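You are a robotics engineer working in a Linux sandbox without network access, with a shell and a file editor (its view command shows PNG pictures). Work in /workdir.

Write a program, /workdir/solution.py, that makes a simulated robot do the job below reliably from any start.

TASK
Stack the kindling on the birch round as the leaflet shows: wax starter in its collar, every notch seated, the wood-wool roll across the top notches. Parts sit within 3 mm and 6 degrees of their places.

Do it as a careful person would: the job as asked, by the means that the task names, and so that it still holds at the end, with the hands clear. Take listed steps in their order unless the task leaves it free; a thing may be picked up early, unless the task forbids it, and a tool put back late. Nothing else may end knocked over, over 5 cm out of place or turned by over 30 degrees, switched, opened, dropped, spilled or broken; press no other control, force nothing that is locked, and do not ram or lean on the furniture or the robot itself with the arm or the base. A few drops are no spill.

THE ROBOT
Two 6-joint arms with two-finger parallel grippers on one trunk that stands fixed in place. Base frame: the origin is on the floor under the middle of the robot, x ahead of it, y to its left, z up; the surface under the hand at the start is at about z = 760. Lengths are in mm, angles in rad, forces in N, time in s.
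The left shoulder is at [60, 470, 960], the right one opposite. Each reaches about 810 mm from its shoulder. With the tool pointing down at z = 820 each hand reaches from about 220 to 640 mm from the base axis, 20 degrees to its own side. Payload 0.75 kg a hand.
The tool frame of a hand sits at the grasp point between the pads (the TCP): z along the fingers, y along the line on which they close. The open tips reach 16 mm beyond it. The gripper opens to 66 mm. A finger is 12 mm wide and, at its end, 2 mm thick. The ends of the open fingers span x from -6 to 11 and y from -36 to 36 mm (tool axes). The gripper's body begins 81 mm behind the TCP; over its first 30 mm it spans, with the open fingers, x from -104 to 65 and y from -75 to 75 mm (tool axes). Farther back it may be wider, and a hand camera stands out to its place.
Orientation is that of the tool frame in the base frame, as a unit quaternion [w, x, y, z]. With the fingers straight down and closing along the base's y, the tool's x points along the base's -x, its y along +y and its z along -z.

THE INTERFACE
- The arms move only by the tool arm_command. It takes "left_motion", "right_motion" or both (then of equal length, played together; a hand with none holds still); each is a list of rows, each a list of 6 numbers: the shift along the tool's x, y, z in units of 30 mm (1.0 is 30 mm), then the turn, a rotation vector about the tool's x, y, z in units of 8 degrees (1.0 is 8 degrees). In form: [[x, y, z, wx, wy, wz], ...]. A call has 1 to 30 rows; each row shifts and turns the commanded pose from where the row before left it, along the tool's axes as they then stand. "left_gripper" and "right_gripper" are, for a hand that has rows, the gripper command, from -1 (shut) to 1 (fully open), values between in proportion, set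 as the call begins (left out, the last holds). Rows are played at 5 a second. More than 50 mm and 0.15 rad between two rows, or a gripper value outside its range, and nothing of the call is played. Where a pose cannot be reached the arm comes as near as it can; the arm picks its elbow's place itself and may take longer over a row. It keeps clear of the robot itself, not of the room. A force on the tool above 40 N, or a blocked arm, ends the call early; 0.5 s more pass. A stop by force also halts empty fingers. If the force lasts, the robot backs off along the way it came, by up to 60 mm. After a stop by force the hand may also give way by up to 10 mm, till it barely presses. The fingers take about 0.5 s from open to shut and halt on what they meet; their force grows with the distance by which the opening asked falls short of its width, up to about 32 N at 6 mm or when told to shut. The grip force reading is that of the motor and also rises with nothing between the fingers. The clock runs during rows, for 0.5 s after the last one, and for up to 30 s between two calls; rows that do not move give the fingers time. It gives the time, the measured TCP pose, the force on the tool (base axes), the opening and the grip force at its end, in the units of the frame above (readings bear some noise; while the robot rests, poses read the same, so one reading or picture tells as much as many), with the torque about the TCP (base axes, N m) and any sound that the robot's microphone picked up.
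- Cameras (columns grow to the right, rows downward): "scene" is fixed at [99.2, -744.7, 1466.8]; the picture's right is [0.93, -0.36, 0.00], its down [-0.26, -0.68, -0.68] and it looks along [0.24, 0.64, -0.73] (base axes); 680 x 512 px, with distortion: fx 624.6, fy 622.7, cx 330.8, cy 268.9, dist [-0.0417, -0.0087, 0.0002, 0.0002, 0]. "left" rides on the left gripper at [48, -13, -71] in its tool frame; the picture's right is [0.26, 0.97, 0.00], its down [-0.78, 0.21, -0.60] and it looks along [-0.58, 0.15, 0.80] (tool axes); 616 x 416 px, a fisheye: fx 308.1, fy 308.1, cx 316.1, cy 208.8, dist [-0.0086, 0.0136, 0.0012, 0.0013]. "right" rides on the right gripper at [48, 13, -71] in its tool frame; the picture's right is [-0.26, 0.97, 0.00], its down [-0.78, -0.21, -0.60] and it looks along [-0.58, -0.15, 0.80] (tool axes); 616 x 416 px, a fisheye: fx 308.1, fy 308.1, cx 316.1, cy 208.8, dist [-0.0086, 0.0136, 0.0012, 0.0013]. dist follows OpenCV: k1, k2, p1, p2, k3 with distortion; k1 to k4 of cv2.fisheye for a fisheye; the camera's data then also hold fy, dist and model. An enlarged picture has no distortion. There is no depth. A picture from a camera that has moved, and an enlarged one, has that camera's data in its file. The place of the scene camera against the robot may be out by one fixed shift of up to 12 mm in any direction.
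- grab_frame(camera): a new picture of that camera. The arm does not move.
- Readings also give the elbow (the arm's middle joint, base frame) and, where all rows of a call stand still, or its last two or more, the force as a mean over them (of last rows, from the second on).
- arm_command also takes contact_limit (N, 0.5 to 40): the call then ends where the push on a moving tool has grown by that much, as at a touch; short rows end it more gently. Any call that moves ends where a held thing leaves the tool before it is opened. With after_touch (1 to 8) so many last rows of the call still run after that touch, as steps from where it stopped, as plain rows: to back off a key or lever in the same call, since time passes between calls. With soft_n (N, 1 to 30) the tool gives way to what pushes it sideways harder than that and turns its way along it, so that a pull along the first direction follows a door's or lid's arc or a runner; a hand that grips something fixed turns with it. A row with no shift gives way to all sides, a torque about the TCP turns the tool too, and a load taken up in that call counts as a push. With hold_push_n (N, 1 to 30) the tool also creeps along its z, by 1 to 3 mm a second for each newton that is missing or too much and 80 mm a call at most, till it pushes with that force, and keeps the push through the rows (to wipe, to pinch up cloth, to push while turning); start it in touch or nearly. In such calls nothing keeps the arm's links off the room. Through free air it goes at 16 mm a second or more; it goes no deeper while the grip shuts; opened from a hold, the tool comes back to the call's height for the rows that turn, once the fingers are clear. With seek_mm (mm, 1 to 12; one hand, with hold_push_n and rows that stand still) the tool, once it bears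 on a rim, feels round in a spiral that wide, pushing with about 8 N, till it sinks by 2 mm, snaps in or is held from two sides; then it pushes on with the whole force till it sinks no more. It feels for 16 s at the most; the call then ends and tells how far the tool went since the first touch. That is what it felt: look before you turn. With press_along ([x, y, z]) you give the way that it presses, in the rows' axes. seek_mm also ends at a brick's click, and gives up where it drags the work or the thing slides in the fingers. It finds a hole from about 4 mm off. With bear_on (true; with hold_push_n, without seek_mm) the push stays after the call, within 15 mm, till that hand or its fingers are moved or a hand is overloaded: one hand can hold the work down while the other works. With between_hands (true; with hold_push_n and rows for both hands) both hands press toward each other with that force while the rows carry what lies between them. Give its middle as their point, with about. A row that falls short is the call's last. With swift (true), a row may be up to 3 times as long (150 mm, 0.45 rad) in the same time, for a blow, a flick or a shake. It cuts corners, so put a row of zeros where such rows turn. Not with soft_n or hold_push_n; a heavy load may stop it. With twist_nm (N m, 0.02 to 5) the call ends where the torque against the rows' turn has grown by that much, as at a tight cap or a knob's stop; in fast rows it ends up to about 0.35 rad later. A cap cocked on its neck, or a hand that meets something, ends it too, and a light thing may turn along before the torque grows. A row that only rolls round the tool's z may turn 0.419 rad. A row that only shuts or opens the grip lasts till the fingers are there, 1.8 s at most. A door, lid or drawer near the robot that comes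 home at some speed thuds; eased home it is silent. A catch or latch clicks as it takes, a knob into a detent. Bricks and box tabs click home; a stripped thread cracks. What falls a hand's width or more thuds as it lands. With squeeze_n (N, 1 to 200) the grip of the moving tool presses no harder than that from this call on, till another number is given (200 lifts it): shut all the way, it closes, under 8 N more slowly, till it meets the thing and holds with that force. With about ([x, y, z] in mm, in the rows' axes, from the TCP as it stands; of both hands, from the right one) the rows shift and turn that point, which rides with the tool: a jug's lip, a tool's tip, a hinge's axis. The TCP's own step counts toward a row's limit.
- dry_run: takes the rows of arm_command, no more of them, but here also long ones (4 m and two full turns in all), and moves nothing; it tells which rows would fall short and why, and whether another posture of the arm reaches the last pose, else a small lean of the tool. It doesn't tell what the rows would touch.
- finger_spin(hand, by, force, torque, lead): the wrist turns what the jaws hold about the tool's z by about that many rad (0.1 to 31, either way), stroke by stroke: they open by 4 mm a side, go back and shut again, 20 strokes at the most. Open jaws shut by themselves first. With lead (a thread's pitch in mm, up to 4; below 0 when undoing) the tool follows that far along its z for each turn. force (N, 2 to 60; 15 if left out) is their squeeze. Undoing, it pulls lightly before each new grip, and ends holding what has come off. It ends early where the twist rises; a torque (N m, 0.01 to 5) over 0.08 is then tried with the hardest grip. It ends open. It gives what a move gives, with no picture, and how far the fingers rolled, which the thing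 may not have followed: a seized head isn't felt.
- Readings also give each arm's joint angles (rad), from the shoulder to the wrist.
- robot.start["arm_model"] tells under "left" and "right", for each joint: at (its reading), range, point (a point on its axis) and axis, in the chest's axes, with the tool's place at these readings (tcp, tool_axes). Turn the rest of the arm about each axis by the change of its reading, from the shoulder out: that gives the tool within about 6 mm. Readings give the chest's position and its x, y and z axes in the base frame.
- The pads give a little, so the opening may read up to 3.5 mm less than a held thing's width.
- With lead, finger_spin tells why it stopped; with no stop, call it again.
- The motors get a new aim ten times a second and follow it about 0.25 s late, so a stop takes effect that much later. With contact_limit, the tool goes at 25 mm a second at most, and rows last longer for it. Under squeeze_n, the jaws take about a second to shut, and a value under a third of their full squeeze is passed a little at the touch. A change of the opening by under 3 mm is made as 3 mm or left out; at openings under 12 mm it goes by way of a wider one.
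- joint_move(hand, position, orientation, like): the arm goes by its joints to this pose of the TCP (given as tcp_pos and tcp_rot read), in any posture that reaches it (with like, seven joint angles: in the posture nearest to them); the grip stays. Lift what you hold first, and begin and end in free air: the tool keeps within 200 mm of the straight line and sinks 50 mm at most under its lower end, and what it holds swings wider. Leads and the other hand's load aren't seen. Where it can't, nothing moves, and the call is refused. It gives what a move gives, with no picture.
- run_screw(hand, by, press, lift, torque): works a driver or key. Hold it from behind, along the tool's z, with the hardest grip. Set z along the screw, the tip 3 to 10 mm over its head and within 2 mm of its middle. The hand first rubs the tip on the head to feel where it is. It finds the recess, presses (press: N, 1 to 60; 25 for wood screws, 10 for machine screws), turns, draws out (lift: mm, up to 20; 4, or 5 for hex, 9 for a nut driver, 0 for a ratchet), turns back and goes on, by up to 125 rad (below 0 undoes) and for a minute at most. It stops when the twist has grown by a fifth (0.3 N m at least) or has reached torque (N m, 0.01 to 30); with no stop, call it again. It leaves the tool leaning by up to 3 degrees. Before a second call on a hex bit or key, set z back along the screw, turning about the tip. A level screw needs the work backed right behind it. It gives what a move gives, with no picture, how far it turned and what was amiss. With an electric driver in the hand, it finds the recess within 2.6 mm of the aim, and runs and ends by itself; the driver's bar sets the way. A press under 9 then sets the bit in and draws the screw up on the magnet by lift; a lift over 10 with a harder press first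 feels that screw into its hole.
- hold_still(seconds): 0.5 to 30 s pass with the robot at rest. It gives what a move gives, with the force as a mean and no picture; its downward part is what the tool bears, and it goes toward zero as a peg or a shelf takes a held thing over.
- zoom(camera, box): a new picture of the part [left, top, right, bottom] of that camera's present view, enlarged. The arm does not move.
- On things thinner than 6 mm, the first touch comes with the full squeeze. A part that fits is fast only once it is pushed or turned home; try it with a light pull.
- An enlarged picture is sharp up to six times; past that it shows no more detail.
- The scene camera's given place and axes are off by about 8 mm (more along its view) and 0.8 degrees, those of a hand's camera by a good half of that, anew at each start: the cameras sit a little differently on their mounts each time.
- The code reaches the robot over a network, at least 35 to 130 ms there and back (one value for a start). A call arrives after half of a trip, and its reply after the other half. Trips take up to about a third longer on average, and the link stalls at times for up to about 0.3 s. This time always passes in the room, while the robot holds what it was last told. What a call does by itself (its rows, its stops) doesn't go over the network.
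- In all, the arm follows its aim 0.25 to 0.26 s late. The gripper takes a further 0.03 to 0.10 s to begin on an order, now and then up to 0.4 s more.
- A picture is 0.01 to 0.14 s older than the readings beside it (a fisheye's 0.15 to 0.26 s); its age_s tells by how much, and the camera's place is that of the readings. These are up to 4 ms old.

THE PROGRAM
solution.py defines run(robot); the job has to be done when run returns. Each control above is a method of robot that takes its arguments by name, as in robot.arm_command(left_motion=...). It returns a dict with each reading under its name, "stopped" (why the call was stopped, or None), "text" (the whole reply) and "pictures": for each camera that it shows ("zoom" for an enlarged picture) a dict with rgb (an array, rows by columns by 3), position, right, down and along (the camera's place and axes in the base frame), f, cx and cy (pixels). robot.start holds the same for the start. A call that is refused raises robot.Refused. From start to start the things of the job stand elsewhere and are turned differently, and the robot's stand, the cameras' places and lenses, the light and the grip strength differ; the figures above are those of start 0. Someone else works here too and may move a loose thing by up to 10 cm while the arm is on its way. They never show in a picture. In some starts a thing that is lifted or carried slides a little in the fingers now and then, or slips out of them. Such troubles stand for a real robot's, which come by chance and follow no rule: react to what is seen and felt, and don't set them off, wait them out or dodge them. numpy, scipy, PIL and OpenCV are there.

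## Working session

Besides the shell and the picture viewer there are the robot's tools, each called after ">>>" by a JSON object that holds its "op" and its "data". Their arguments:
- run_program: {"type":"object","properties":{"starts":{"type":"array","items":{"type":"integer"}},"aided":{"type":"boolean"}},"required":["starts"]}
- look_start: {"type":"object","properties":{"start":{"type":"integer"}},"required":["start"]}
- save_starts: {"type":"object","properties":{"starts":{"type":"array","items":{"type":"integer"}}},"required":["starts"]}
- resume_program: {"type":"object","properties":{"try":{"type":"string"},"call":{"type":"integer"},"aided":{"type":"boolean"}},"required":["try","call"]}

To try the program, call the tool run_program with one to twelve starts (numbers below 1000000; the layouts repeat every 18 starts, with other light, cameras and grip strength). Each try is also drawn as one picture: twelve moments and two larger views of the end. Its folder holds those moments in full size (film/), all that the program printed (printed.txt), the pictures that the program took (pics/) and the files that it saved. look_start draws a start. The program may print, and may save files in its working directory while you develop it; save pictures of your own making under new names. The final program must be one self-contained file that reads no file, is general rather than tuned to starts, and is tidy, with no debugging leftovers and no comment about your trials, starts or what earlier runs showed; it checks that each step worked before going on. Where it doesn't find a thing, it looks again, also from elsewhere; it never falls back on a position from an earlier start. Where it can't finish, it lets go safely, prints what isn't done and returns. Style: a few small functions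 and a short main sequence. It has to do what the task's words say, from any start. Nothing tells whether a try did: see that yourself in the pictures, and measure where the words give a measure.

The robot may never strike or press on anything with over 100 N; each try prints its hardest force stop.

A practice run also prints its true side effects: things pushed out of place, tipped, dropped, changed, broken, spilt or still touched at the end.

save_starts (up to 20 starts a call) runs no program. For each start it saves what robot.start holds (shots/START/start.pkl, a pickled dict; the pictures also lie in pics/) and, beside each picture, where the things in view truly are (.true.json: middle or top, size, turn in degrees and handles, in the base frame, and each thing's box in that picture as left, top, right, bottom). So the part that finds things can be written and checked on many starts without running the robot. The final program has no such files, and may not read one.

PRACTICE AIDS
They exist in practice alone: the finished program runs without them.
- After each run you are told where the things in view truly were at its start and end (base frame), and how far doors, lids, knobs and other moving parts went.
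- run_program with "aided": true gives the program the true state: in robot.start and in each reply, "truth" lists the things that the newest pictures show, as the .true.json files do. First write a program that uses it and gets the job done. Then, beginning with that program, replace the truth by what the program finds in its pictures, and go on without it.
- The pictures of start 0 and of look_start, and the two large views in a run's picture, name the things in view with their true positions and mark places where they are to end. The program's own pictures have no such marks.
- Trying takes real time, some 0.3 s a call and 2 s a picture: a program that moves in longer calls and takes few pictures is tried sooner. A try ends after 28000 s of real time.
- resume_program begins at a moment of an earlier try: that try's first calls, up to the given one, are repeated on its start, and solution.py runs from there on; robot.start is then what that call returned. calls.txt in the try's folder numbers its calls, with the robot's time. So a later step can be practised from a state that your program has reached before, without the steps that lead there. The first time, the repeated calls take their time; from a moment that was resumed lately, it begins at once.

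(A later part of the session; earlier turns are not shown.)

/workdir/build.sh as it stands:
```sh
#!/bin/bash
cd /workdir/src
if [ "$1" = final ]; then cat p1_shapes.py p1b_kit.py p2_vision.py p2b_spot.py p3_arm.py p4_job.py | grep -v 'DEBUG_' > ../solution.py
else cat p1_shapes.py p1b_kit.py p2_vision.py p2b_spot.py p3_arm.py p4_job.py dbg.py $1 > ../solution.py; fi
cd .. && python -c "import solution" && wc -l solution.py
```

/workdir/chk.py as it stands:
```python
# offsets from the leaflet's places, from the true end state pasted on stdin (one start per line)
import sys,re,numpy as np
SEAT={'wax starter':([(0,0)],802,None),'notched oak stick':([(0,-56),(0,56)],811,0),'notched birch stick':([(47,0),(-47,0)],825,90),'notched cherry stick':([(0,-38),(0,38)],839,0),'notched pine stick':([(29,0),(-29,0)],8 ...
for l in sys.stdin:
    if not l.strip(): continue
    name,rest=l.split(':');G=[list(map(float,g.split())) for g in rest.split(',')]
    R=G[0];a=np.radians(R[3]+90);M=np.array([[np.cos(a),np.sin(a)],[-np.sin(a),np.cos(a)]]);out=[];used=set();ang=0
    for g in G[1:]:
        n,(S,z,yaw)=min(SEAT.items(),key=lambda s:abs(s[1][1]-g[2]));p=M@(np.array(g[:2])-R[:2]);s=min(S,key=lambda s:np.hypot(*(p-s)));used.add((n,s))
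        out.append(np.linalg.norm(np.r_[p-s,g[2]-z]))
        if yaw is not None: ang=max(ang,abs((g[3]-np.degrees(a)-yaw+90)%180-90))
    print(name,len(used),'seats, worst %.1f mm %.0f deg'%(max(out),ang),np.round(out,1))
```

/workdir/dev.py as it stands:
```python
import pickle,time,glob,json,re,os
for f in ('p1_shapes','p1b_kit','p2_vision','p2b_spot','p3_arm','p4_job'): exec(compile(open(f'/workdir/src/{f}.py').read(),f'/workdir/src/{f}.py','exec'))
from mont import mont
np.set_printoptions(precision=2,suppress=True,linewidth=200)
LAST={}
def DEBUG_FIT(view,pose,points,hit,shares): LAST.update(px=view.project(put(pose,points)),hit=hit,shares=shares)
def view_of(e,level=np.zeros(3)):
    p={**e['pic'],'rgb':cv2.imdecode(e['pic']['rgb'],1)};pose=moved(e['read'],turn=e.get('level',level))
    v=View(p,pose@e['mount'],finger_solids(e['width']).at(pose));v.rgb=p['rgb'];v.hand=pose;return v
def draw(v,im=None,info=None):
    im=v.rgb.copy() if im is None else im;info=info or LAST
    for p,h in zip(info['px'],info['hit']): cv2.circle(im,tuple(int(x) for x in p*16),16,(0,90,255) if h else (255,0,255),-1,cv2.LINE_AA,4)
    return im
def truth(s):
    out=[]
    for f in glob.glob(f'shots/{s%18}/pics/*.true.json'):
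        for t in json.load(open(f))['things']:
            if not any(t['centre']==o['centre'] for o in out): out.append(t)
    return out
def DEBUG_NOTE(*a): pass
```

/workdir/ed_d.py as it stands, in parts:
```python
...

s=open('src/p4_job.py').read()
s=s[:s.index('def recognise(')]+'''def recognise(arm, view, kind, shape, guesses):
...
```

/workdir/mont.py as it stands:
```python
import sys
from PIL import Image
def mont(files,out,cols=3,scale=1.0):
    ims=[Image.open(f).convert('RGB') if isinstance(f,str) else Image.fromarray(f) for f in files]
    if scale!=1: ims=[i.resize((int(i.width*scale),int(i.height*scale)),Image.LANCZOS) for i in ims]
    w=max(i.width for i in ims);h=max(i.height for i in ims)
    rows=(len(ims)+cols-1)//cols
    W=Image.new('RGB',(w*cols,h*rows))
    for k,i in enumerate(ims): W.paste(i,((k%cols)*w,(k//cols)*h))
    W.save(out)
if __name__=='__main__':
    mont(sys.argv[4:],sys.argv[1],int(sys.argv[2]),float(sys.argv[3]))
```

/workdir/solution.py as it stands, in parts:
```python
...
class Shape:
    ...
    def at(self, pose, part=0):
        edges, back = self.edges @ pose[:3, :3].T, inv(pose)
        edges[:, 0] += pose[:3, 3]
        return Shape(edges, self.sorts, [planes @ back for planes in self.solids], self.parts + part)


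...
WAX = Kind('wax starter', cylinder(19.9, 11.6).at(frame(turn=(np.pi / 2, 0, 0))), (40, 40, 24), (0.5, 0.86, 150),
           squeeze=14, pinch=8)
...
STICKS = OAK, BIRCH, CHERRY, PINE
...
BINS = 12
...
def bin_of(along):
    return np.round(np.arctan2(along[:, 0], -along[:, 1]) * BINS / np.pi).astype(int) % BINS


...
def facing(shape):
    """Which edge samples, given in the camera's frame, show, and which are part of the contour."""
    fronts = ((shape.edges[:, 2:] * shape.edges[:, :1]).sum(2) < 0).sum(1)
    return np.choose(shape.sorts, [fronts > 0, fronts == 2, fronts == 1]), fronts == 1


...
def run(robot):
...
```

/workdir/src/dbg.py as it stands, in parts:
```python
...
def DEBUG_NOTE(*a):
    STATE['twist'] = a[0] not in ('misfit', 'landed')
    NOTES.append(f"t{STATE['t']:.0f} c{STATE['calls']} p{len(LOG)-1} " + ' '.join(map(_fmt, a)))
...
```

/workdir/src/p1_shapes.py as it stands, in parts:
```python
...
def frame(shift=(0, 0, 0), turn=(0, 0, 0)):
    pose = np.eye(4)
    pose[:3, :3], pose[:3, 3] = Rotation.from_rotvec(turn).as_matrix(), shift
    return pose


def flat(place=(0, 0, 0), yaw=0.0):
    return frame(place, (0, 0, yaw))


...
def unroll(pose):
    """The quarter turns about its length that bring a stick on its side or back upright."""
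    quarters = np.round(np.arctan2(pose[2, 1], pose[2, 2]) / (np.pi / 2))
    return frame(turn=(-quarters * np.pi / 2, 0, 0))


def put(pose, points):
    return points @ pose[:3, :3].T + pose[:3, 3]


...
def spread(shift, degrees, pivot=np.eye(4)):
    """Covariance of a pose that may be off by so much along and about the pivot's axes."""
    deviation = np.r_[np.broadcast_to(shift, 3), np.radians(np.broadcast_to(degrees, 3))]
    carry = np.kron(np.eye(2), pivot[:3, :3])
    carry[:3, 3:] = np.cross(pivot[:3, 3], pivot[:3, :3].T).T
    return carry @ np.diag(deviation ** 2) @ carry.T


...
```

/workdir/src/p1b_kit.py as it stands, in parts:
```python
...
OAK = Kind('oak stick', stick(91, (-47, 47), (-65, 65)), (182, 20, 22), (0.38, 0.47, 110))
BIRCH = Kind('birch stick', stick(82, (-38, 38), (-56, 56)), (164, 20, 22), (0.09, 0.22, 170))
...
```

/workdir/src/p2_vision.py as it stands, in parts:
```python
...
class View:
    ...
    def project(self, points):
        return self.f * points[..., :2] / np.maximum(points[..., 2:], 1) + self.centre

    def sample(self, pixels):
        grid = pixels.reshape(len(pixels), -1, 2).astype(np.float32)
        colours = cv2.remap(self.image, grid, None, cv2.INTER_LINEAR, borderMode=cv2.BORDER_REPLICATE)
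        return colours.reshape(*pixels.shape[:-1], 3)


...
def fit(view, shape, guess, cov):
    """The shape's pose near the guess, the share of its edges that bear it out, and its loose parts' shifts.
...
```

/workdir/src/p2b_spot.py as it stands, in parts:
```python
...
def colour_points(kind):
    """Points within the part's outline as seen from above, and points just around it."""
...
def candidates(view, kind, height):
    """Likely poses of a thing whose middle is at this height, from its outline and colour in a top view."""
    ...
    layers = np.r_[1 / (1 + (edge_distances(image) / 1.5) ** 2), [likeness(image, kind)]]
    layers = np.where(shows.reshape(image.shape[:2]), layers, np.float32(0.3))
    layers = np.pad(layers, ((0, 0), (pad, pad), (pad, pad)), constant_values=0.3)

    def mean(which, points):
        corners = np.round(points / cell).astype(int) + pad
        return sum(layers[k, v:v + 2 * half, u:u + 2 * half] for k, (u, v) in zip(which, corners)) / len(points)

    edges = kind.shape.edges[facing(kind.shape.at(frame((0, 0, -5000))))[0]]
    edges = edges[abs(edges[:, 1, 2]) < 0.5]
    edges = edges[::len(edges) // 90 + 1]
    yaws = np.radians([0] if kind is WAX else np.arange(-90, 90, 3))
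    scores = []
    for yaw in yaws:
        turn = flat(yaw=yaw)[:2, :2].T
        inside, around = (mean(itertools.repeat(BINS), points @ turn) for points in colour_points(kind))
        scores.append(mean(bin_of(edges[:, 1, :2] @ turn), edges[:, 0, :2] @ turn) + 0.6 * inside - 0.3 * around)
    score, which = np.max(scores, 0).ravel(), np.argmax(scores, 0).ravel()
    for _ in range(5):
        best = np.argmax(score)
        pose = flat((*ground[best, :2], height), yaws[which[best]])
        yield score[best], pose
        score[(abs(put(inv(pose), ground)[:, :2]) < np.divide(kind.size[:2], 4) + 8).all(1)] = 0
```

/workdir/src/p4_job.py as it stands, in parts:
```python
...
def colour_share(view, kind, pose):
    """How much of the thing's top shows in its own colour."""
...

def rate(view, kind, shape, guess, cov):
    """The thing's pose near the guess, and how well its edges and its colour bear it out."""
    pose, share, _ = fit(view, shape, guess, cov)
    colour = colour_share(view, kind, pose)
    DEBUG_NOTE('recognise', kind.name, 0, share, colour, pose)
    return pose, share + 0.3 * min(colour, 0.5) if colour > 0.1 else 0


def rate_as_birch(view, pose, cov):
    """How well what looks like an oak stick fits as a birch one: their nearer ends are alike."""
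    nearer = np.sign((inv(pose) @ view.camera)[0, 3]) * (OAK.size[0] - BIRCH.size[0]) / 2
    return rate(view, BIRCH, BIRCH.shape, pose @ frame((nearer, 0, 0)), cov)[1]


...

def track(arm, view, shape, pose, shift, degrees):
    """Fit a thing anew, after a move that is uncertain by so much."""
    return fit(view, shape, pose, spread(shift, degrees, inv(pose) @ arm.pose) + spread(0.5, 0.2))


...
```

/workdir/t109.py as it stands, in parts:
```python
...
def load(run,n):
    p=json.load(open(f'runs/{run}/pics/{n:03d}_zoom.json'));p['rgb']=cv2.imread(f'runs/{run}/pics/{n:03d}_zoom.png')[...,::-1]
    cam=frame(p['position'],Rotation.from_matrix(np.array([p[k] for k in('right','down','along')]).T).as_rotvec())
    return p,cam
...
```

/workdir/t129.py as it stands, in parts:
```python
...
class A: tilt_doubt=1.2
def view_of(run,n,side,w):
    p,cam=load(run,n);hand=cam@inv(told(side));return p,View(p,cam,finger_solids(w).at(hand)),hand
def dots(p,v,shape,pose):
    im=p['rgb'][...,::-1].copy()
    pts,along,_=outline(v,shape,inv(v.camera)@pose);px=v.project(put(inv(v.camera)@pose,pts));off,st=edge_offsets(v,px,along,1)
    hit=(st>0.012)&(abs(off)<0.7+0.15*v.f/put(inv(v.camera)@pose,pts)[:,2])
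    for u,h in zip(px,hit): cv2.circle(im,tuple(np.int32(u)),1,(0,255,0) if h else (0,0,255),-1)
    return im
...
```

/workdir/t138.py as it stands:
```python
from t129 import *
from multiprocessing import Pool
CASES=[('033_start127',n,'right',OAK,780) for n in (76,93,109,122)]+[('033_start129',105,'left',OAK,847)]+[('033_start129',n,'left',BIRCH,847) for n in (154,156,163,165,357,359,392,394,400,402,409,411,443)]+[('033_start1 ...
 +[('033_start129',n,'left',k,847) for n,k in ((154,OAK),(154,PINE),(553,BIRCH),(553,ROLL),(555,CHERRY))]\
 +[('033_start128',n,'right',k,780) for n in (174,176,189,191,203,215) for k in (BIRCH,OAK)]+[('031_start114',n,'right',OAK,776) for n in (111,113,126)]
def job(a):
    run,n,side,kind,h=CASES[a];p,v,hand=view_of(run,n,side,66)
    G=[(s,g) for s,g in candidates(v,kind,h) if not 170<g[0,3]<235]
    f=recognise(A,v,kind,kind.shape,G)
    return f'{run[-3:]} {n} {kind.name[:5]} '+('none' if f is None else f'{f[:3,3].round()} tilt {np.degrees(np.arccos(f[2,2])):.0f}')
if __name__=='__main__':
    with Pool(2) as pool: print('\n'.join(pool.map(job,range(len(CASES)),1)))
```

```bash
cd /workdir && sed -i 's/(76,93,109,122,135,148)/(76,93,109,122,134,147,159,172)/' t142.py && OMP_NUM_THREADS=1 python t142.py
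```

```text
033_start127 76
    0.93(372,-218,0) 0.73(366,-306,0) 0.73(288,-332,-36) 0.71(428,-218,0) 0.71(470,-266,-84) -> [ 370. -218.  781.] tilt 1
    0.93(372,-218,0) 0.80(468,-262,-81) 0.78(434,-216,0) 0.76(476,-202,87) 0.74(488,-300,-69) -> [ 370. -218.  781.] tilt 1
033_start127 93
    0.79(337,-202,-3) 0.72(427,-202,-3) 0.70(277,-322,-54) 0.69(399,-304,0) 0.69(325,-354,84) -> none
    1.08(371,-200,0) 0.81(315,-200,0) 0.77(469,-250,84) 0.77(515,-338,-90) 0.76(473,-194,84) -> none
033_start127 109
    0.73(465,-249,-84) 0.68(253,-239,-90) 0.68(313,-305,3) 0.67(271,-325,-45) 0.66(367,-305,3) -> none
    0.94(371,-201,0) 0.79(465,-249,-84) 0.75(521,-333,-84) 0.74(475,-199,87) 0.73(485,-257,-84) -> none
033_start127 122
    0.74(465,-249,-84) 0.70(313,-305,0) 0.69(377,-305,0) 0.68(271,-325,-45) 0.68(253,-239,-90) -> none
    0.93(371,-201,0) 0.81(465,-249,-84) 0.74(475,-201,87) 0.74(485,-257,-84) 0.73(427,-203,0) -> none
033_start127 134
    0.69(342,-304,3) 0.68(466,-248,-84) 0.68(286,-332,-42) 0.67(288,-306,3) 0.67(254,-224,-90) -> none
    0.93(372,-200,0) 0.78(466,-248,-84) 0.75(486,-256,-84) 0.73(474,-198,84) 0.72(522,-332,-84) -> none
033_start127 147
    0.71(283,-336,-45) 0.71(377,-306,0) 0.70(465,-250,-84) 0.70(313,-306,0) 0.66(253,-238,-90) -> none
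    0.86(371,-202,0) 0.80(467,-268,-81) 0.78(485,-260,-84) 0.77(473,-200,84) 0.74(515,-336,-90) -> none
033_start127 159
    0.72(271,-327,-45) 0.71(377,-305,0) 0.69(325,-353,84) 0.69(299,-305,0) 0.67(471,-283,-84) -> none
    0.90(373,-201,0) 0.80(465,-249,-84) 0.75(487,-255,-84) 0.74(473,-323,-87) 0.73(489,-309,-69) -> none
033_start127 172
    0.69(467,-249,-81) 0.69(313,-305,0) 0.69(339,-201,-3) 0.68(285,-333,-42) 0.67(367,-305,0) -> none
    0.93(373,-201,0) 0.78(465,-249,-84) 0.77(487,-255,-84) 0.74(477,-195,87) 0.73(473,-315,-87) -> none
```

```bash
cd /workdir && cat > t143.py <<'EOF'
from t129 import *
for n in (93,109,122,134):
    p,v,hand=view_of('033_start127',n,'right',66)
    for askew in (0,1):
      for roll in range(4):
        guess=flat((371,-201,776))@frame(turn=(roll*np.pi/2,0,0))
        sight = np.r_[(0.04 + 0.06 * askew) * (inv(guess) @ v.camera)[:3, 3], 0, 0, 0]
        degrees = A.tilt_doubt + 7 * askew, A.tilt_doubt + 5 * askew, 2.5 + askew
        cov = spread((5, 2.5, 2), degrees, unroll(guess)) + np.outer(sight, sight)
        pose,share,_=fit(v,OAK.shape,guess,cov)
        if share>0.5: print(n,askew,roll,pose[:3,3].round(),'share %.2f colour %.2f birch %.2f'%(share,colour_share(v,OAK,pose),rate_as_birch(v,pose,cov)))
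    pts=colour_points(OAK)[0];pose=flat((371,-201,776))
    print(np.median(v.sample(v.project(put(inv(v.camera)@pose,np.c_[pts,np.full(len(pts),8.8)]))[:,None])[:,0],0))
EOF
OMP_NUM_THREADS=1 python t143.py
```

```text
93 0 0 [ 370. -208.  778.] share 0.56 colour 0.30 birch 0.00
93 0 1 [ 369. -201.  780.] share 0.50 colour 0.58 birch 0.00
93 0 3 [ 370. -201.  780.] share 0.94 colour 0.59 birch 0.00
93 1 1 [ 370. -201.  779.] share 0.56 colour 0.59 birch 0.00
93 1 2 [ 369. -201.  791.] share 0.50 colour 0.58 birch 0.00
93 1 3 [ 370. -201.  780.] share 0.96 colour 0.59 birch 0.00
[110.59  68.55  31.09]
109 0 2 [ 371. -200.  791.] share 0.63 colour 0.38 birch 0.00
109 0 3 [ 370. -201.  780.] share 0.95 colour 0.37 birch 0.00
109 1 0 [ 370. -201.  792.] share 0.56 colour 0.39 birch 0.00
109 1 1 [ 395. -202.  755.] share 0.67 colour 0.35 birch 0.00
109 1 2 [ 371. -201.  790.] share 0.58 colour 0.38 birch 0.00
109 1 3 [ 371. -201.  779.] share 0.95 colour 0.37 birch 0.00
[104.37  64.72  30.31]
122 0 1 [ 371. -202.  779.] share 0.57 colour 0.35 birch 0.00
122 0 2 [ 370. -200.  791.] share 0.63 colour 0.36 birch 0.00
122 0 3 [ 370. -201.  780.] share 0.96 colour 0.36 birch 0.00
122 1 0 [ 370. -202.  786.] share 0.52 colour 0.35 birch 0.00
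122 1 1 [ 370. -202.  780.] share 0.62 colour 0.36 birch 0.00
122 1 3 [ 370. -202.  780.] share 0.97 colour 0.35 birch 0.00
[100.91  62.36  29.03]
134 0 0 [ 370. -201.  781.] share 0.53 colour 0.37 birch 0.00
134 0 1 [ 371. -202.  779.] share 0.61 colour 0.35 birch 0.00
134 0 2 [ 371. -200.  791.] share 0.51 colour 0.36 birch 0.00
134 0 3 [ 371. -202.  779.] share 0.98 colour 0.35 birch 0.00
134 1 2 [ 371. -201.  788.] share 0.56 colour 0.36 birch 0.00
134 1 3 [ 371. -202.  780.] share 0.98 colour 0.35 birch 0.00
[101.85  62.26  29.13]
```

```bash
cd /workdir && cat t28.py; cat t109.py | head -12; ls runs/033_start124 runs/032_start118; head -30 runs/033_start124/calls.txt | cut -c1-150
```

```text
from dev import *
import sys
KINDS=[ROUND,WAX,OAK,BIRCH,CHERRY,PINE,ROLL]
rows=[]
for run in sorted(glob.glob('runs/01[3-9]*')+glob.glob('runs/020*')):
    if not os.path.exists(run+'/log.pkl'): continue
    L=pickle.load(open(run+'/log.pkl','rb'))
    if len(L)<8 or L[0].get('truth') is None: continue
    T={}
    for e in L[:6]:
        for t in e['truth']: T[(t['name'],tuple(t['centre']))]=t
    for p,e in enumerate(L[:6]):
        if e['mount'] is None: continue
        v=view_of(e)
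        for kind in KINDS:
            C=[np.array(t['centre'][:2]) for t in T.values() if t['name'].endswith(kind.name)]
            for s,g in candidates(v,kind,ROUND_TOP if kind is ROUND else TRAY_FLOOR+kind.size[2]/2):
                d=[norm(c-g[:2,3]) for c in C];k=int(np.argmin(d)) if d else -1
                rows.append((run[5:],p,kind.name,float(s),float(min(d,default=999)),k,*g[:2,3],np.degrees(yaw_of(g))))
    print(run,flush=True) if 0 else None
pickle.dump(rows,open('hintstat.pkl','wb'))
import json,cv2,numpy as np,solution as S
from solution import *
np.set_printoptions(precision=2,suppress=True,linewidth=200)
def load(run,n):
    p=json.load(open(f'runs/{run}/pics/{n:03d}_zoom.json'));p['rgb']=cv2.imread(f'runs/{run}/pics/{n:03d}_zoom.png')[...,::-1]
    cam=frame(p['position'],Rotation.from_matrix(np.array([p[k] for k in('right','down','along')]).T).as_rotvec())
    return p,cam
if __name__=='__main__':
    p,cam=load('028_start109',168);print({k:v for k,v in p.items() if k!='rgb'})
    v=View(p,cam)
    class A: tilt_doubt=1.2
    G=list(candidates(v,BIRCH,844))
runs/032_start118:
calls.txt
film
film.png
pics
printed.txt
solution.py

runs/033_start124:
calls.txt
film
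film.png
pics
printed.txt
solution.py
1 2.0 s arm_command
2 6.2 s arm_command
3 8.2 s arm_command
4 8.3 s zoom
5 12.8 s arm_command
6 12.9 s zoom
7 17.2 s arm_command
8 17.3 s zoom
9 22.2 s arm_command
10 24.2 s arm_command
11 24.4 s zoom
12 28.8 s arm_command
13 28.9 s zoom
14 33.0 s arm_command
15 33.1 s zoom
16 38.2 s arm_command
17 41.0 s arm_command
18 41.1 s zoom
19 44.5 s arm_command
20 44.6 s zoom
21 45.9 s arm_command
22 47.9 s arm_command
23 48.0 s zoom
24 50.0 s arm_command
25 51.2 s arm_command
26 53.2 s arm_command
27 54.6 s arm_command
28 57.7 s arm_command
29 57.8 s zoom
30 60.0 s arm_command
```

```bash
cd /workdir && cp solution.py /tmp/old_solution.py && python - <<'EOF'
import re
p='src/p2b_spot.py';s=open(p).read()
a=s.index("    edges = kind.shape.edges[facing");b=s.index("    for _ in range(5):")
s=s[:a]+'''    scores, yaws = [], np.radians([0] if kind is WAX else np.arange(-90, 90, 3))
    for quarters in (0, 1, -1) if kind in STICKS else (0,):
        shape = kind.shape.at(frame((0, 0, -5000), (quarters * np.pi / 2, 0, 0)))
        edges = shape.edges[facing(shape)[0] & (abs(shape.edges[:, 1, 2]) < 0.5)]
        edges = edges[::len(edges) // 90 + 1, :2, :2]
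        for yaw in yaws:
            turn = flat(yaw=yaw)[:2, :2].T
            inside, around = (mean(itertools.repeat(BINS), points @ turn) for points in colour_points(kind))
            outlined = mean(bin_of(edges[:, 1] @ turn), edges[:, 0] @ turn)
            scores.append(outlined + 0.6 * inside - 0.3 * around - 0.08 * abs(quarters))
    score, which = np.max(scores, 0).ravel(), np.argmax(scores, 0).ravel() % len(yaws)
'''+s[b:]
open(p,'w').write(s)
EOF
./build.sh final; cat > t144.py <<'EOF'
from dev import *
import solution as S, importlib.util, sys
from multiprocessing import Pool
spec=importlib.util.spec_from_file_location('old','/tmp/old_solution.py');O=importlib.util.module_from_spec(spec);sys.modules['old']=O;spec.loader.exec_module(O)
def job(run):
    L=pickle.load(open(run+'/log.pkl','rb'))
    if len(L)<8 or L[0].get('truth') is None: return None
    T={}
    for e in L[:6]:
        for t in e['truth']: T[(t['name'],tuple(t['centre']))]=t
    V=[view_of(e) for e in L[:6] if e['mount'] is not None];out=run[5:]
    for M in (O,S):
        out+=' ||'
        for kind in M.STICKS:
            C=[np.array(t['centre'][:2]) for t in T.values() if t['name'].endswith(kind.name)];H=[]
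            for v in V:
                for s,g in M.candidates(v,kind,776):
                    d=[norm(c-g[:2,3]) for c in C]
                    if 235<g[0,3]<500: H.append((s,int(np.argmin(d)) if min(d,default=99)<45 else -1))
            junk=max([s for s,k in H if k<0],default=0)
            out+=' '+'/'.join('%+.2f'%(max([s for s,k in H if k==i],default=0)-junk) for i in range(len(C)))
    return out
if __name__=='__main__':
    R=[r for r in sorted(glob.glob('runs/01[6-9]*')+glob.glob('runs/02[0-2]*')) if os.path.exists(r+'/log.pkl')]
    with Pool(2) as pool: print('\n'.join(o for o in pool.map(job,R,1) if o))
EOF
time OMP_NUM_THREADS=1 python t144.py
```

```text
1006 solution.py
016_start0 || +0.39/+0.30 +0.36/+0.22 +0.42/+0.37 +0.20/+0.26 || +0.39/+0.30 +0.36/+0.22 +0.42/+0.37 +0.20/+0.26
016_start10 || +0.18/+0.26 +0.34/+0.26 +0.33/+0.33 +0.44/+0.47 || +0.18/+0.26 +0.34/+0.26 +0.33/+0.33 +0.44/+0.47
016_start26 || +0.07/+0.27 +0.32/+0.12 +0.40/+0.26 +0.36/+0.37 || +0.05/+0.25 +0.32/+0.12 +0.40/+0.26 +0.36/+0.37
016_start27 || +0.32/+0.25 +0.29/+0.19 +0.40/+0.40 +0.29/+0.41 || +0.32/+0.25 +0.29/+0.19 +0.40/+0.40 +0.29/+0.41
016_start30 || +0.34/+0.28 +0.37/+0.22 +0.32/+0.35 +0.50/+0.45 || +0.32/+0.25 +0.37/+0.22 +0.32/+0.35 +0.50/+0.45
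016_start34 || +0.11/+0.41 +0.29/+0.24 +0.39/+0.40 +0.38/+0.43 || +0.11/+0.41 +0.29/+0.24 +0.39/+0.40 +0.38/+0.43
017_start0 || +0.39/+0.31 +0.40/+0.21 +0.42/+0.38 +0.24/+0.25 || +0.39/+0.31 +0.40/+0.21 +0.42/+0.38 +0.24/+0.25
018_start10 || +0.19/+0.25 +0.35/+0.27 +0.30/+0.31 +0.45/+0.45 || +0.19/+0.25 +0.35/+0.27 +0.30/+0.31 +0.45/+0.45
018_start26 || +0.10/+0.29 +0.33/+0.15 +0.40/+0.24 +0.36/+0.38 || +0.09/+0.28 +0.33/+0.15 +0.40/+0.24 +0.36/+0.38
018_start27 || +0.31/+0.25 +0.32/+0.20 +0.41/+0.37 +0.30/+0.42 || +0.31/+0.25 +0.32/+0.20 +0.41/+0.37 +0.30/+0.42
018_start30 || +0.35/+0.28 +0.35/+0.23 +0.32/+0.35 +0.49/+0.44 || +0.32/+0.25 +0.35/+0.23 +0.32/+0.35 +0.49/+0.44
018_start34 || +0.11/+0.41 +0.30/+0.22 +0.39/+0.38 +0.37/+0.39 || +0.10/+0.40 +0.30/+0.22 +0.39/+0.38 +0.37/+0.39
018_start35 || +0.31/+0.34 +0.37/+0.29 +0.43/+0.49 +0.48/+0.43 || +0.31/+0.34 +0.37/+0.29 +0.43/+0.49 +0.48/+0.43
019_start21 || +0.30/+0.32 +0.25/+0.06 +0.31/+0.44 +0.52/+0.39 || +0.30/+0.31 +0.25/+0.06 +0.31/+0.44 +0.52/+0.39
019_start29 || +0.36/+0.38 -0.00/+0.02 +0.23/+0.43 +0.28/+0.28 || +0.36/+0.38 -0.00/+0.02 +0.23/+0.43 +0.28/+0.28
020_start19 || +0.29/+0.27 +0.33/+0.13 +0.37/+0.41 +0.43/+0.27 || +0.28/+0.26 +0.33/+0.13 +0.37/+0.41 +0.43/+0.27
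020_start20 || +0.26/+0.28 +0.35/+0.31 +0.36/+0.40 +0.47/+0.46 || +0.22/+0.24 +0.35/+0.31 +0.36/+0.40 +0.47/+0.46
020_start23 || +0.14/+0.21 +0.34/+0.26 +0.40/+0.35 +0.37/+0.38 || +0.14/+0.21 +0.34/+0.26 +0.40/+0.35 +0.37/+0.38
020_start32 || +0.29/+0.37 +0.16/+0.25 +0.45/+0.43 +0.42/+0.37 || +0.29/+0.37 +0.16/+0.25 +0.45/+0.43 +0.42/+0.37
021_start0 || -0.87/+0.38 +0.34/-0.91/-0.16 -0.89/+0.18 +0.34/-0.88 || -0.87/+0.38 +0.34/-0.91/-0.07 -0.89/+0.18 +0.34/-0.88
022_start20 || +0.27/+0.34 +0.40/+0.32 +0.38/+0.38 +0.47/+0.42 || +0.21/+0.28 +0.40/+0.32 +0.38/+0.38 +0.47/+0.42
real	3m27.660s
user	6m21.735s
sys	0m11.432s
```

```bash
cd /workdir && python - <<'EOF'
p='src/p4_job.py';s=open(p).read()
a=s.index("def rate(view");b=s.index("def track(")
print(s[a:b])
EOF
```

```text
def rate(view, kind, shape, guess, cov):
    """The thing's pose near the guess, and how well its edges and its colour bear it out."""
    pose, share, _ = fit(view, shape, guess, cov)
    colour = colour_share(view, kind, pose)
    DEBUG_NOTE('recognise', kind.name, 0, share, colour, pose)
    return pose, share + 0.3 * min(colour, 0.5) if colour > 0.1 else 0


def rate_as_birch(view, pose, cov):
    """How well what looks like an oak stick fits as a birch one: their nearer ends are alike."""
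    nearer = np.sign((inv(pose) @ view.camera)[0, 3]) * (OAK.size[0] - BIRCH.size[0]) / 2
    return rate(view, BIRCH, BIRCH.shape, pose @ frame((nearer, 0, 0)), cov)[1]


def recognise(arm, view, kind, shape, guesses):
    """The pose of a thing of this kind in the picture, or None. It may lie askew, or a stick rolled over."""
    best, found = 0.8, None
    rolls = np.pi / 2 * np.arange(4 if kind in STICKS else 1)
    for askew, (_, guess), roll in itertools.product((0, 1), guesses, rolls):
        guess = guess @ frame(turn=(roll, 0, 0))
        sight = np.r_[(0.04 + 0.06 * askew) * (inv(guess) @ view.camera)[:3, 3], 0, 0, 0]
        degrees = arm.tilt_doubt + 7 * askew, arm.tilt_doubt + 5 * askew, 2.5 + askew
        cov = spread((5, 2.5, 2), degrees, unroll(guess)) + np.outer(sight, sight)
        pose, rating = rate(view, kind, shape, guess, cov)
        merit = rating - 0.05 * (askew + (roll > 0))
        if merit > best and not (kind is OAK and rate_as_birch(view, pose, cov) > rating):
            best, found = merit, pose
        if best > 0.98:
            break
    return found
```

```bash
cd /workdir && python - <<'EOF'
p='src/p4_job.py';s=open(p).read()
a=s.index("def rate(view");b=s.index("def track(")
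s=s[:a]+'''def rate(arm, view, kind, shape, guess, askew):
    """The thing's pose near the guess, and how well its edges and its colour bear it out."""
    sight = np.r_[(0.04 + 0.06 * askew) * (inv(guess) @ view.camera)[:3, 3], 0, 0, 0]
    degrees = arm.tilt_doubt + 7 * askew, arm.tilt_doubt + 5 * askew, 2.5 + askew
    pose, share, _ = fit(view, shape, guess, spread((5, 2.5, 2), degrees, unroll(guess)) + np.outer(sight, sight))
    colour = colour_share(view, kind, pose)
    DEBUG_NOTE('recognise', kind.name, 0, share, colour, pose)
    return pose, share + 0.3 * min(colour, 0.5) if colour > 0.1 else 0


def rate_as_birch(arm, view, pose, askew):
    """How well what looks like an oak stick fits as a birch one: their nearer ends are alike."""
    guess = pose @ frame((np.sign((inv(pose) @ view.camera)[0, 3]) * (OAK.size[0] - BIRCH.size[0]) / 2, 0, 0))
    return max(rate(arm, view, BIRCH, BIRCH.shape, lie, askew)[1] for lie in (guess, guess @ unroll(guess)))


def recognise(arm, view, kind, shape, guesses):
    """The pose of a thing of this kind in the picture, or None. It may lie askew, or a stick rolled over."""
    best, found = 0.8, None
    rolls = np.pi / 2 * np.arange(4 if kind in STICKS else 1)
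    for askew, (_, guess), roll in itertools.product((0, 1), guesses, rolls):
        pose, rating = rate(arm, view, kind, shape, guess @ frame(turn=(roll, 0, 0)), askew)
        merit = rating - 0.05 * (askew + (roll > 0))
        if merit > best and not (kind is OAK and rate_as_birch(arm, view, pose, askew) > rating):
            best, found = merit, pose
        if best > 0.98:
            break
    return found


'''+s[b:]
open(p,'w').write(s)
EOF
./build.sh final; time OMP_NUM_THREADS=1 python t138.py | paste -d'|' - - -
```

```text
1004 solution.py
127 76 oak s [ 370. -218.  781.] tilt 1|127 93 oak s [ 370. -201.  780.] tilt 90|127 109 oak s [ 370. -201.  780.] tilt 90
127 122 oak s [ 370. -201.  780.] tilt 90|129 105 oak s [119.  -3. 850.] tilt 2|129 154 birch [119.  -0. 856.] tilt 1
129 156 birch [119.   1. 857.] tilt 3|129 163 birch none|129 165 birch [118.   3. 858.] tilt 0
129 357 birch [119.  -0. 856.] tilt 0|129 359 birch [120.   0. 856.] tilt 1|129 392 birch [119.   0. 857.] tilt 0
129 394 birch [120.   1. 857.] tilt 1|129 400 birch [117.  -1. 856.] tilt 1|129 402 birch [118.   0. 857.] tilt 1
129 409 birch [117.  -0. 857.] tilt 1|129 411 birch [117.   1. 857.] tilt 0|129 443 birch [119.  -1. 855.] tilt 0
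129 553 pine  [119.  -3. 852.] tilt 1|129 555 pine  [120.  -3. 852.] tilt 1|129 615 pine  [119.  -3. 852.] tilt 1
129 617 pine  [121.  -3. 853.] tilt 1|129 649 pine  [119.  -3. 852.] tilt 1|129 651 pine  [120.  -3. 853.] tilt 1
129 684 pine  [119.  -4. 852.] tilt 1|129 686 pine  [120.  -3. 853.] tilt 1|129 154 oak s none
129 154 pine  [119. -37. 857.] tilt 1|129 553 birch none|129 553 wood- none
129 555 cherr none|128 174 birch [ 354. -269.  786.] tilt 1|128 174 oak s [ 362. -270.  778.] tilt 91
128 176 birch [ 353. -270.  785.] tilt 1|128 176 oak s none|128 189 birch [ 354. -269.  786.] tilt 1
128 189 oak s none|128 191 birch [ 354. -270.  786.] tilt 1|128 191 oak s none
128 203 birch [ 354. -249.  786.] tilt 88|128 203 oak s [ 398. -310.  777.] tilt 2|128 215 birch [ 352. -269.  786.] tilt 1
128 215 oak s none|114 111 oak s none|114 113 oak s none
114 126 oak s none||
real	1m5.456s
user	2m2.791s
sys	0m2.774s
```

```bash
cd /workdir && cat > t145.py <<'EOF'
from t129 import *
ims=[]
for n in (174,203):
    p,v,hand=view_of('033_start128',n,'right',66)
    G=[(s,g) for s,g in candidates(v,OAK,780) if not 170<g[0,3]<235]
    f=recognise(A,v,OAK,OAK.shape,G)
    print(n,f[:3,3],rate(A,v,OAK,OAK.shape,f,0)[1],rate_as_birch(A,v,f,0),[round(colour_share(v,k,f),2) for k in STICKS])
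    ims.append(dots(p,v,OAK.shape,f))
cv2.imwrite('pics/m1.png',np.hstack(ims))
EOF
python t145.py
```

```text
174 [ 362.43 -269.72  777.92] 0.8904773150840082 0.8559185824286547 [np.float32(0.45), np.float32(0.36), np.float32(0.05), np.float32(0.13)]
203 [ 397.88 -310.18  777.18] 0.7205294398217694 0 [np.float32(0.74), np.float32(0.1), np.float32(0.15), np.float32(0.28)]
```

View /workdir/pics/m1.png

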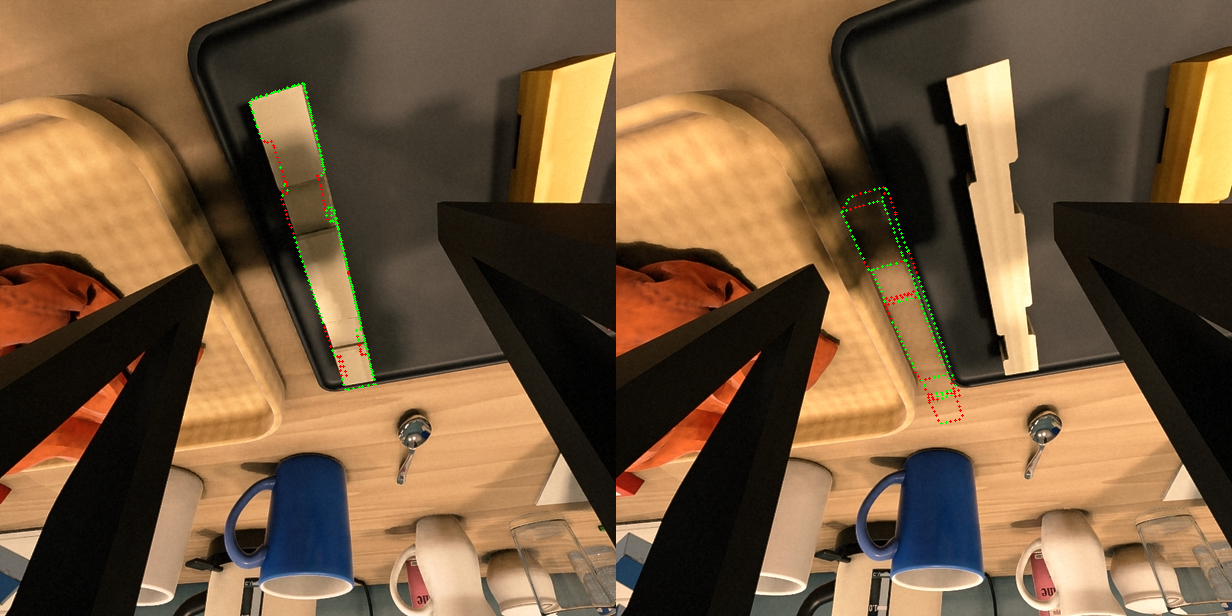

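```bash
cd /workdir && ./build.sh final && grep -c DEBUG solution.py; awk 'length>120' solution.py | wc -l; python -m pyflakes solution.py 2>/dev/null; cp solution.py final_v5.py
```

```text
1004 solution.py
0
0
```

>>> {"op": "run_program", "data": {"starts": [127,128,129]}}

```text
start 127: the program ran to its end; ended at 566 s after 330 calls; force stops 0; side effects: none; picture: runs/039_start127/film.png
truly, at the start (base frame, mm): birch round middle [415.0, 121.0, 784.0], turned -91.0 degrees; notched oak stick middle [368.0, 518.0, 776.0], turned 179.0 degrees; notched oak stick middle [370.0, -215.0, 776.0], turned -180.0 degrees; notched birch stick middle [370.0, -268.0, 776.0], turned -180.0 degrees; notched birch stick middle [366.0, 413.0, 776.0], turned 179.0 degrees; notched cherry stick middle [367.0, 465.0, 776.0], turned 179.0 degrees; notched cherry stick middle [370.0, -109.0, 776.0], turned -180.0 degrees; notched pine stick middle [370.0, -162.0, 776.0], turned -180.0 degrees; notched pine stick middle [364.0, 360.0, 776.0], turned 179.0 degrees; wax starter middle [333.0, 304.0, 777.0], turned 89.0 degrees; wood-wool roll middle [370.0, -54.0, 779.0], turned 90.0 degrees; black kindling tray middle [370.0, -160.0, 765.0], turned -90.0 degrees; green kindling tray middle [366.0, 411.0, 765.0], turned -91.0 degrees; remote power key middle [550.0, 472.0, 784.0], slid to -0.0 (shut 0.0, open 2.0); remote louder key middle [584.0, 470.0, 784.0], slid to -0.0 (shut 0.0, open 2.0); remote channel key middle [584.0, 490.0, 784.0], slid to -0.0 (shut 0.0, open 2.0)
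truly, at the end (base frame, mm): birch round middle [416.0, 121.0, 784.0], turned -91.0 degrees; notched oak stick middle [416.0, 177.0, 811.0], turned 179.0 degrees; notched oak stick middle [415.0, 66.0, 811.0], turned -1.0 degrees; notched birch stick middle [463.0, 121.0, 825.0], turned -91.0 degrees; notched birch stick middle [369.0, 122.0, 825.0], turned 89.0 degrees; notched cherry stick middle [416.0, 159.0, 839.0], turned 179.0 degrees; notched cherry stick middle [416.0, 84.0, 839.0], turned -1.0 degrees; notched pine stick middle [445.0, 121.0, 853.0], turned -90.0 degrees; notched pine stick middle [387.0, 121.0, 853.0], turned 89.0 degrees; wax starter middle [415.0, 121.0, 802.0], turned 76.0 degrees; wood-wool roll middle [416.0, 122.0, 873.0], turned 89.0 degrees; orange t-shirt middle [366.0, -476.0, 803.0], its own corners (two of the hem, then the upper outer ends) [[409.0, -395.0, 768.0], [436.0, -562.0, 778.0], [383.0, -540.0, 767.0], [366.0, -441.0, 767.0]], the middle of its top edge [308.0, -563.0, 773.0], 19% lying open; green kindling tray middle [365.0, 411.0, 765.0], turned -91.0 degrees; flat t-shirt basket middle [380.0, -465.0, 775.0], turned 90.0 degrees; remote power key middle [550.0, 472.0, 784.0], slid to -0.0 (shut 0.0, open 2.0); remote louder key middle [584.0, 470.0, 784.0], slid to -0.0 (shut 0.0, open 2.0)
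truly, parts that move: remote power key slides from 0 (shut) to 2 (open) mm: -0 at the start, -0 to -0 on the way, -0 at the end; remote louder key slides from 0 (shut) to 2 (open) mm: -0 at the start, -0 to -0 on the way, -0 at the end; remote channel key slides from 0 (shut) to 2 (open) mm: -0 at the start, -0 to -0 on the way, -0 at the end; left table drawer slides from 0 (shut) to 330 (open) mm: 0 at the start, 0 to 0 on the way, 0 at the end; right table drawer slides from 0 (shut) to 330 (open) mm: 0 at the start, 0 to 0 on the way, 0 at the end
Trying again, as the left arm stopped in row 4 (left hand): the held thing left the tool; the commanded pose is now the measured one.

start 128: the program ran to its end; ended at 602 s after 367 calls; force stops 0; side effects: none; picture: runs/039_start128/film.png
truly, at the start (base frame, mm): birch round middle [411.0, 117.0, 784.0], turned -87.0 degrees; notched oak stick middle [368.0, 513.0, 776.0], turned 176.0 degrees; notched oak stick middle [364.0, -218.0, 776.0], turned -178.0 degrees; notched birch stick middle [365.0, -271.0, 776.0], turned -178.0 degrees; notched birch stick middle [360.0, 407.0, 776.0], turned 176.0 degrees; notched cherry stick middle [364.0, 460.0, 776.0], turned 176.0 degrees; notched cherry stick middle [361.0, -112.0, 776.0], turned -178.0 degrees; notched pine stick middle [362.0, -165.0, 776.0], turned -178.0 degrees; notched pine stick middle [356.0, 354.0, 776.0], turned 176.0 degrees; wax starter middle [322.0, 301.0, 777.0], turned 86.0 degrees; wood-wool roll middle [359.0, -57.0, 779.0], turned 92.0 degrees; black kindling tray middle [362.0, -163.0, 765.0], turned -88.0 degrees; green kindling tray middle [360.0, 405.0, 765.0], turned -94.0 degrees; kindling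 leaflet middle [662.0, 120.0, 893.0], turned -91.0 degrees; teaspoon middle [590.0, -240.0, 767.0], turned 170.0 degrees; right table drawer middle [410.0, -200.0, 650.0], slid to 0.0 (shut 0.0, open 330.0)
truly, at the end (base frame, mm): birch round middle [411.0, 117.0, 784.0], turned -87.0 degrees; notched oak stick middle [409.0, 173.0, 811.0], turned -177.0 degrees; notched oak stick middle [415.0, 61.0, 811.0], turned 3.0 degrees; notched birch stick middle [365.0, 114.0, 825.0], turned -87.0 degrees; notched birch stick middle [459.0, 119.0, 825.0], turned 93.0 degrees; notched cherry stick middle [410.0, 154.0, 839.0], turned -177.0 degrees; notched cherry stick middle [414.0, 78.0, 839.0], turned 3.0 degrees; notched pine stick middle [441.0, 117.0, 853.0], turned -87.0 degrees; notched pine stick middle [383.0, 114.0, 853.0], turned 93.0 degrees; wax starter middle [411.0, 118.0, 802.0], turned 75.0 degrees; wood-wool roll middle [411.0, 115.0, 873.0], turned 93.0 degrees; orange t-shirt middle [366.0, -476.0, 803.0], its own corners (two of the hem, then the upper outer ends) [[409.0, -395.0, 768.0], [435.0, -563.0, 778.0], [382.0, -541.0, 767.0], [365.0, -441.0, 767.0]], the middle of its top edge [308.0, -564.0, 773.0], 19% lying open; green kindling tray middle [360.0, 405.0, 765.0], turned -94.0 degrees; flat t-shirt basket middle [380.0, -465.0, 775.0], turned 90.0 degrees; black kindling tray middle [362.0, -163.0, 765.0], turned -88.0 degrees; left table drawer middle [410.0, 500.0, 650.0], slid to 0.0 (shut 0.0, open 330.0)
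truly, parts that move: right table drawer slides from 0 (shut) to 330 (open) mm: 0 at the start, 0 to 0 on the way, 0 at the end; left table drawer slides from 0 (shut) to 330 (open) mm: 0 at the start, 0 to 0 on the way, 0 at the end; remote power key slides from 0 (shut) to 2 (open) mm: -0 at the start, -0 to -0 on the way, -0 at the end; remote louder key slides from 0 (shut) to 2 (open) mm: -0 at the start, -0 to -0 on the way, -0 at the end
Trying again, as the wood-wool roll has not stayed in its seat.

start 129: the program ran to its end; ended at 592 s after 339 calls; force stops 0; side effects: none; picture: runs/039_start129/film.png
truly, at the start (base frame, mm): birch round middle [476.0, 117.0, 784.0], turned -93.0 degrees; notched oak stick middle [470.0, 518.0, 776.0], turned -180.0 degrees; notched oak stick middle [468.0, -213.0, 776.0], turned -180.0 degrees; notched birch stick middle [468.0, -266.0, 776.0], turned -180.0 degrees; notched birch stick middle [470.0, 412.0, 776.0], turned -180.0 degrees; notched cherry stick middle [470.0, 465.0, 776.0], turned -180.0 degrees; notched cherry stick middle [468.0, -107.0, 776.0], turned -180.0 degrees; notched pine stick middle [468.0, -160.0, 776.0], turned -180.0 degrees; notched pine stick middle [470.0, 359.0, 776.0], turned -180.0 degrees; wax starter middle [440.0, 303.0, 777.0], turned 90.0 degrees; wood-wool roll middle [468.0, -52.0, 779.0], turned 90.0 degrees; black kindling tray middle [468.0, -158.0, 765.0], turned -90.0 degrees; right table drawer middle [510.0, -200.0, 650.0], slid to 0.0 (shut 0.0, open 330.0); green kindling tray middle [470.0, 410.0, 765.0], turned -90.0 degrees; teaspoon middle [690.0, -240.0, 767.0], turned 170.0 degrees; orange t-shirt middle [466.0, -476.0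, 803.0], its own corners (two of the hem, then the upper outer ends) [[509.0, -395.0, 768.0], [535.0, -563.0, 778.0], [482.0, -541.0, 767.0], [465.0, -441.0, 767.0]], the middle of its top edge [408.0, -564.0, 773.0], 19% lying open
truly, at the end (base frame, mm): birch round middle [476.0, 117.0, 784.0], turned -93.0 degrees; notched oak stick middle [474.0, 62.0, 811.0], turned 177.0 degrees; notched oak stick middle [480.0, 174.0, 811.0], turned -3.0 degrees; notched birch stick middle [523.0, 114.0, 825.0], turned -93.0 degrees; notched birch stick middle [429.0, 120.0, 825.0], turned 87.0 degrees; notched cherry stick middle [478.0, 155.0, 839.0], turned 177.0 degrees; notched cherry stick middle [474.0, 79.0, 839.0], turned -3.0 degrees; notched pine stick middle [447.0, 119.0, 853.0], turned -93.0 degrees; notched pine stick middle [506.0, 116.0, 853.0], turned 86.0 degrees; wax starter middle [477.0, 118.0, 802.0], turned 76.0 degrees; wood-wool roll middle [476.0, 117.0, 873.0], turned -93.0 degrees; orange t-shirt middle [466.0, -476.0, 803.0], its own corners (two of the hem, then the upper outer ends) [[509.0, -395.0, 768.0], [535.0, -563.0, 778.0], [482.0, -541.0, 767.0], [465.0, -441.0, 767.0]], the middle of its top edge [408.0, -564.0, 773.0], 19% lying open; green kindling tray middle [470.0, 410.0, 765.0], turned -90.0 degrees; flat t-shirt basket middle [480.0, -465.0, 775.0], turned 90.0 degrees; black kindling tray middle [468.0, -158.0, 765.0], turned -90.0 degrees; left table drawer middle [510.0, 500.0, 650.0], slid to 0.0 (shut 0.0, open 330.0)
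truly, parts that move: right table drawer slides from 0 (shut) to 330 (open) mm: 0 at the start, 0 to 0 on the way, 0 at the end; left table drawer slides from 0 (shut) to 330 (open) mm: 0 at the start, 0 to 0 on the way, 0 at the end; remote power key slides from 0 (shut) to 2 (open) mm: -0 at the start, -0 to -0 on the way, -0 at the end; remote louder key slides from 0 (shut) to 2 (open) mm: -0 at the start, -0 to -0 on the way, -0 at the end; remote channel key slides from 0 (shut) to 2 (open) mm: -0 at the start, -0 to -0 on the way, -0 at the end
```

```bash
cd /workdir && python chk.py <<'EOF'
127: 416 121 784 -91, 416 177 811 179, 415 66 811 -1, 463 121 825 -91, 369 122 825 89, 416 159 839 179, 416 84 839 -1, 445 121 853 -90, 387 121 853 89, 415 121 802 76, 416 122 873 89
128: 411 117 784 -87, 409 173 811 -177, 415 61 811 3, 365 114 825 -87, 459 119 825 93, 410 154 839 -177, 414 78 839 3, 441 117 853 -87, 383 114 853 93, 411 118 802 75, 411 115 873 93
129: 476 117 784 -93, 474 62 811 177, 480 174 811 -3, 523 114 825 -93, 429 120 825 87, 478 155 839 177, 474 79 839 -3, 447 119 853 -93, 506 116 853 86, 477 118 802 76, 476 117 873 -93
EOF
```

```text
127 10 seats, worst 1.2 mm 1 deg [1.  1.  0.8 0.2 0.7 1.2 0.5 0.5 1.  1. ]
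128 10 seats, worst 2.0 mm 0 deg [0.9 1.1 1.1 1.2 1.4 1.5 1.8 1.8 1.  2. ]
129 10 seats, worst 1.5 mm 1 deg [1.3 1.5 0.5 0.5 0.1 0.1 0.5 1.2 1.4 0. ]
```

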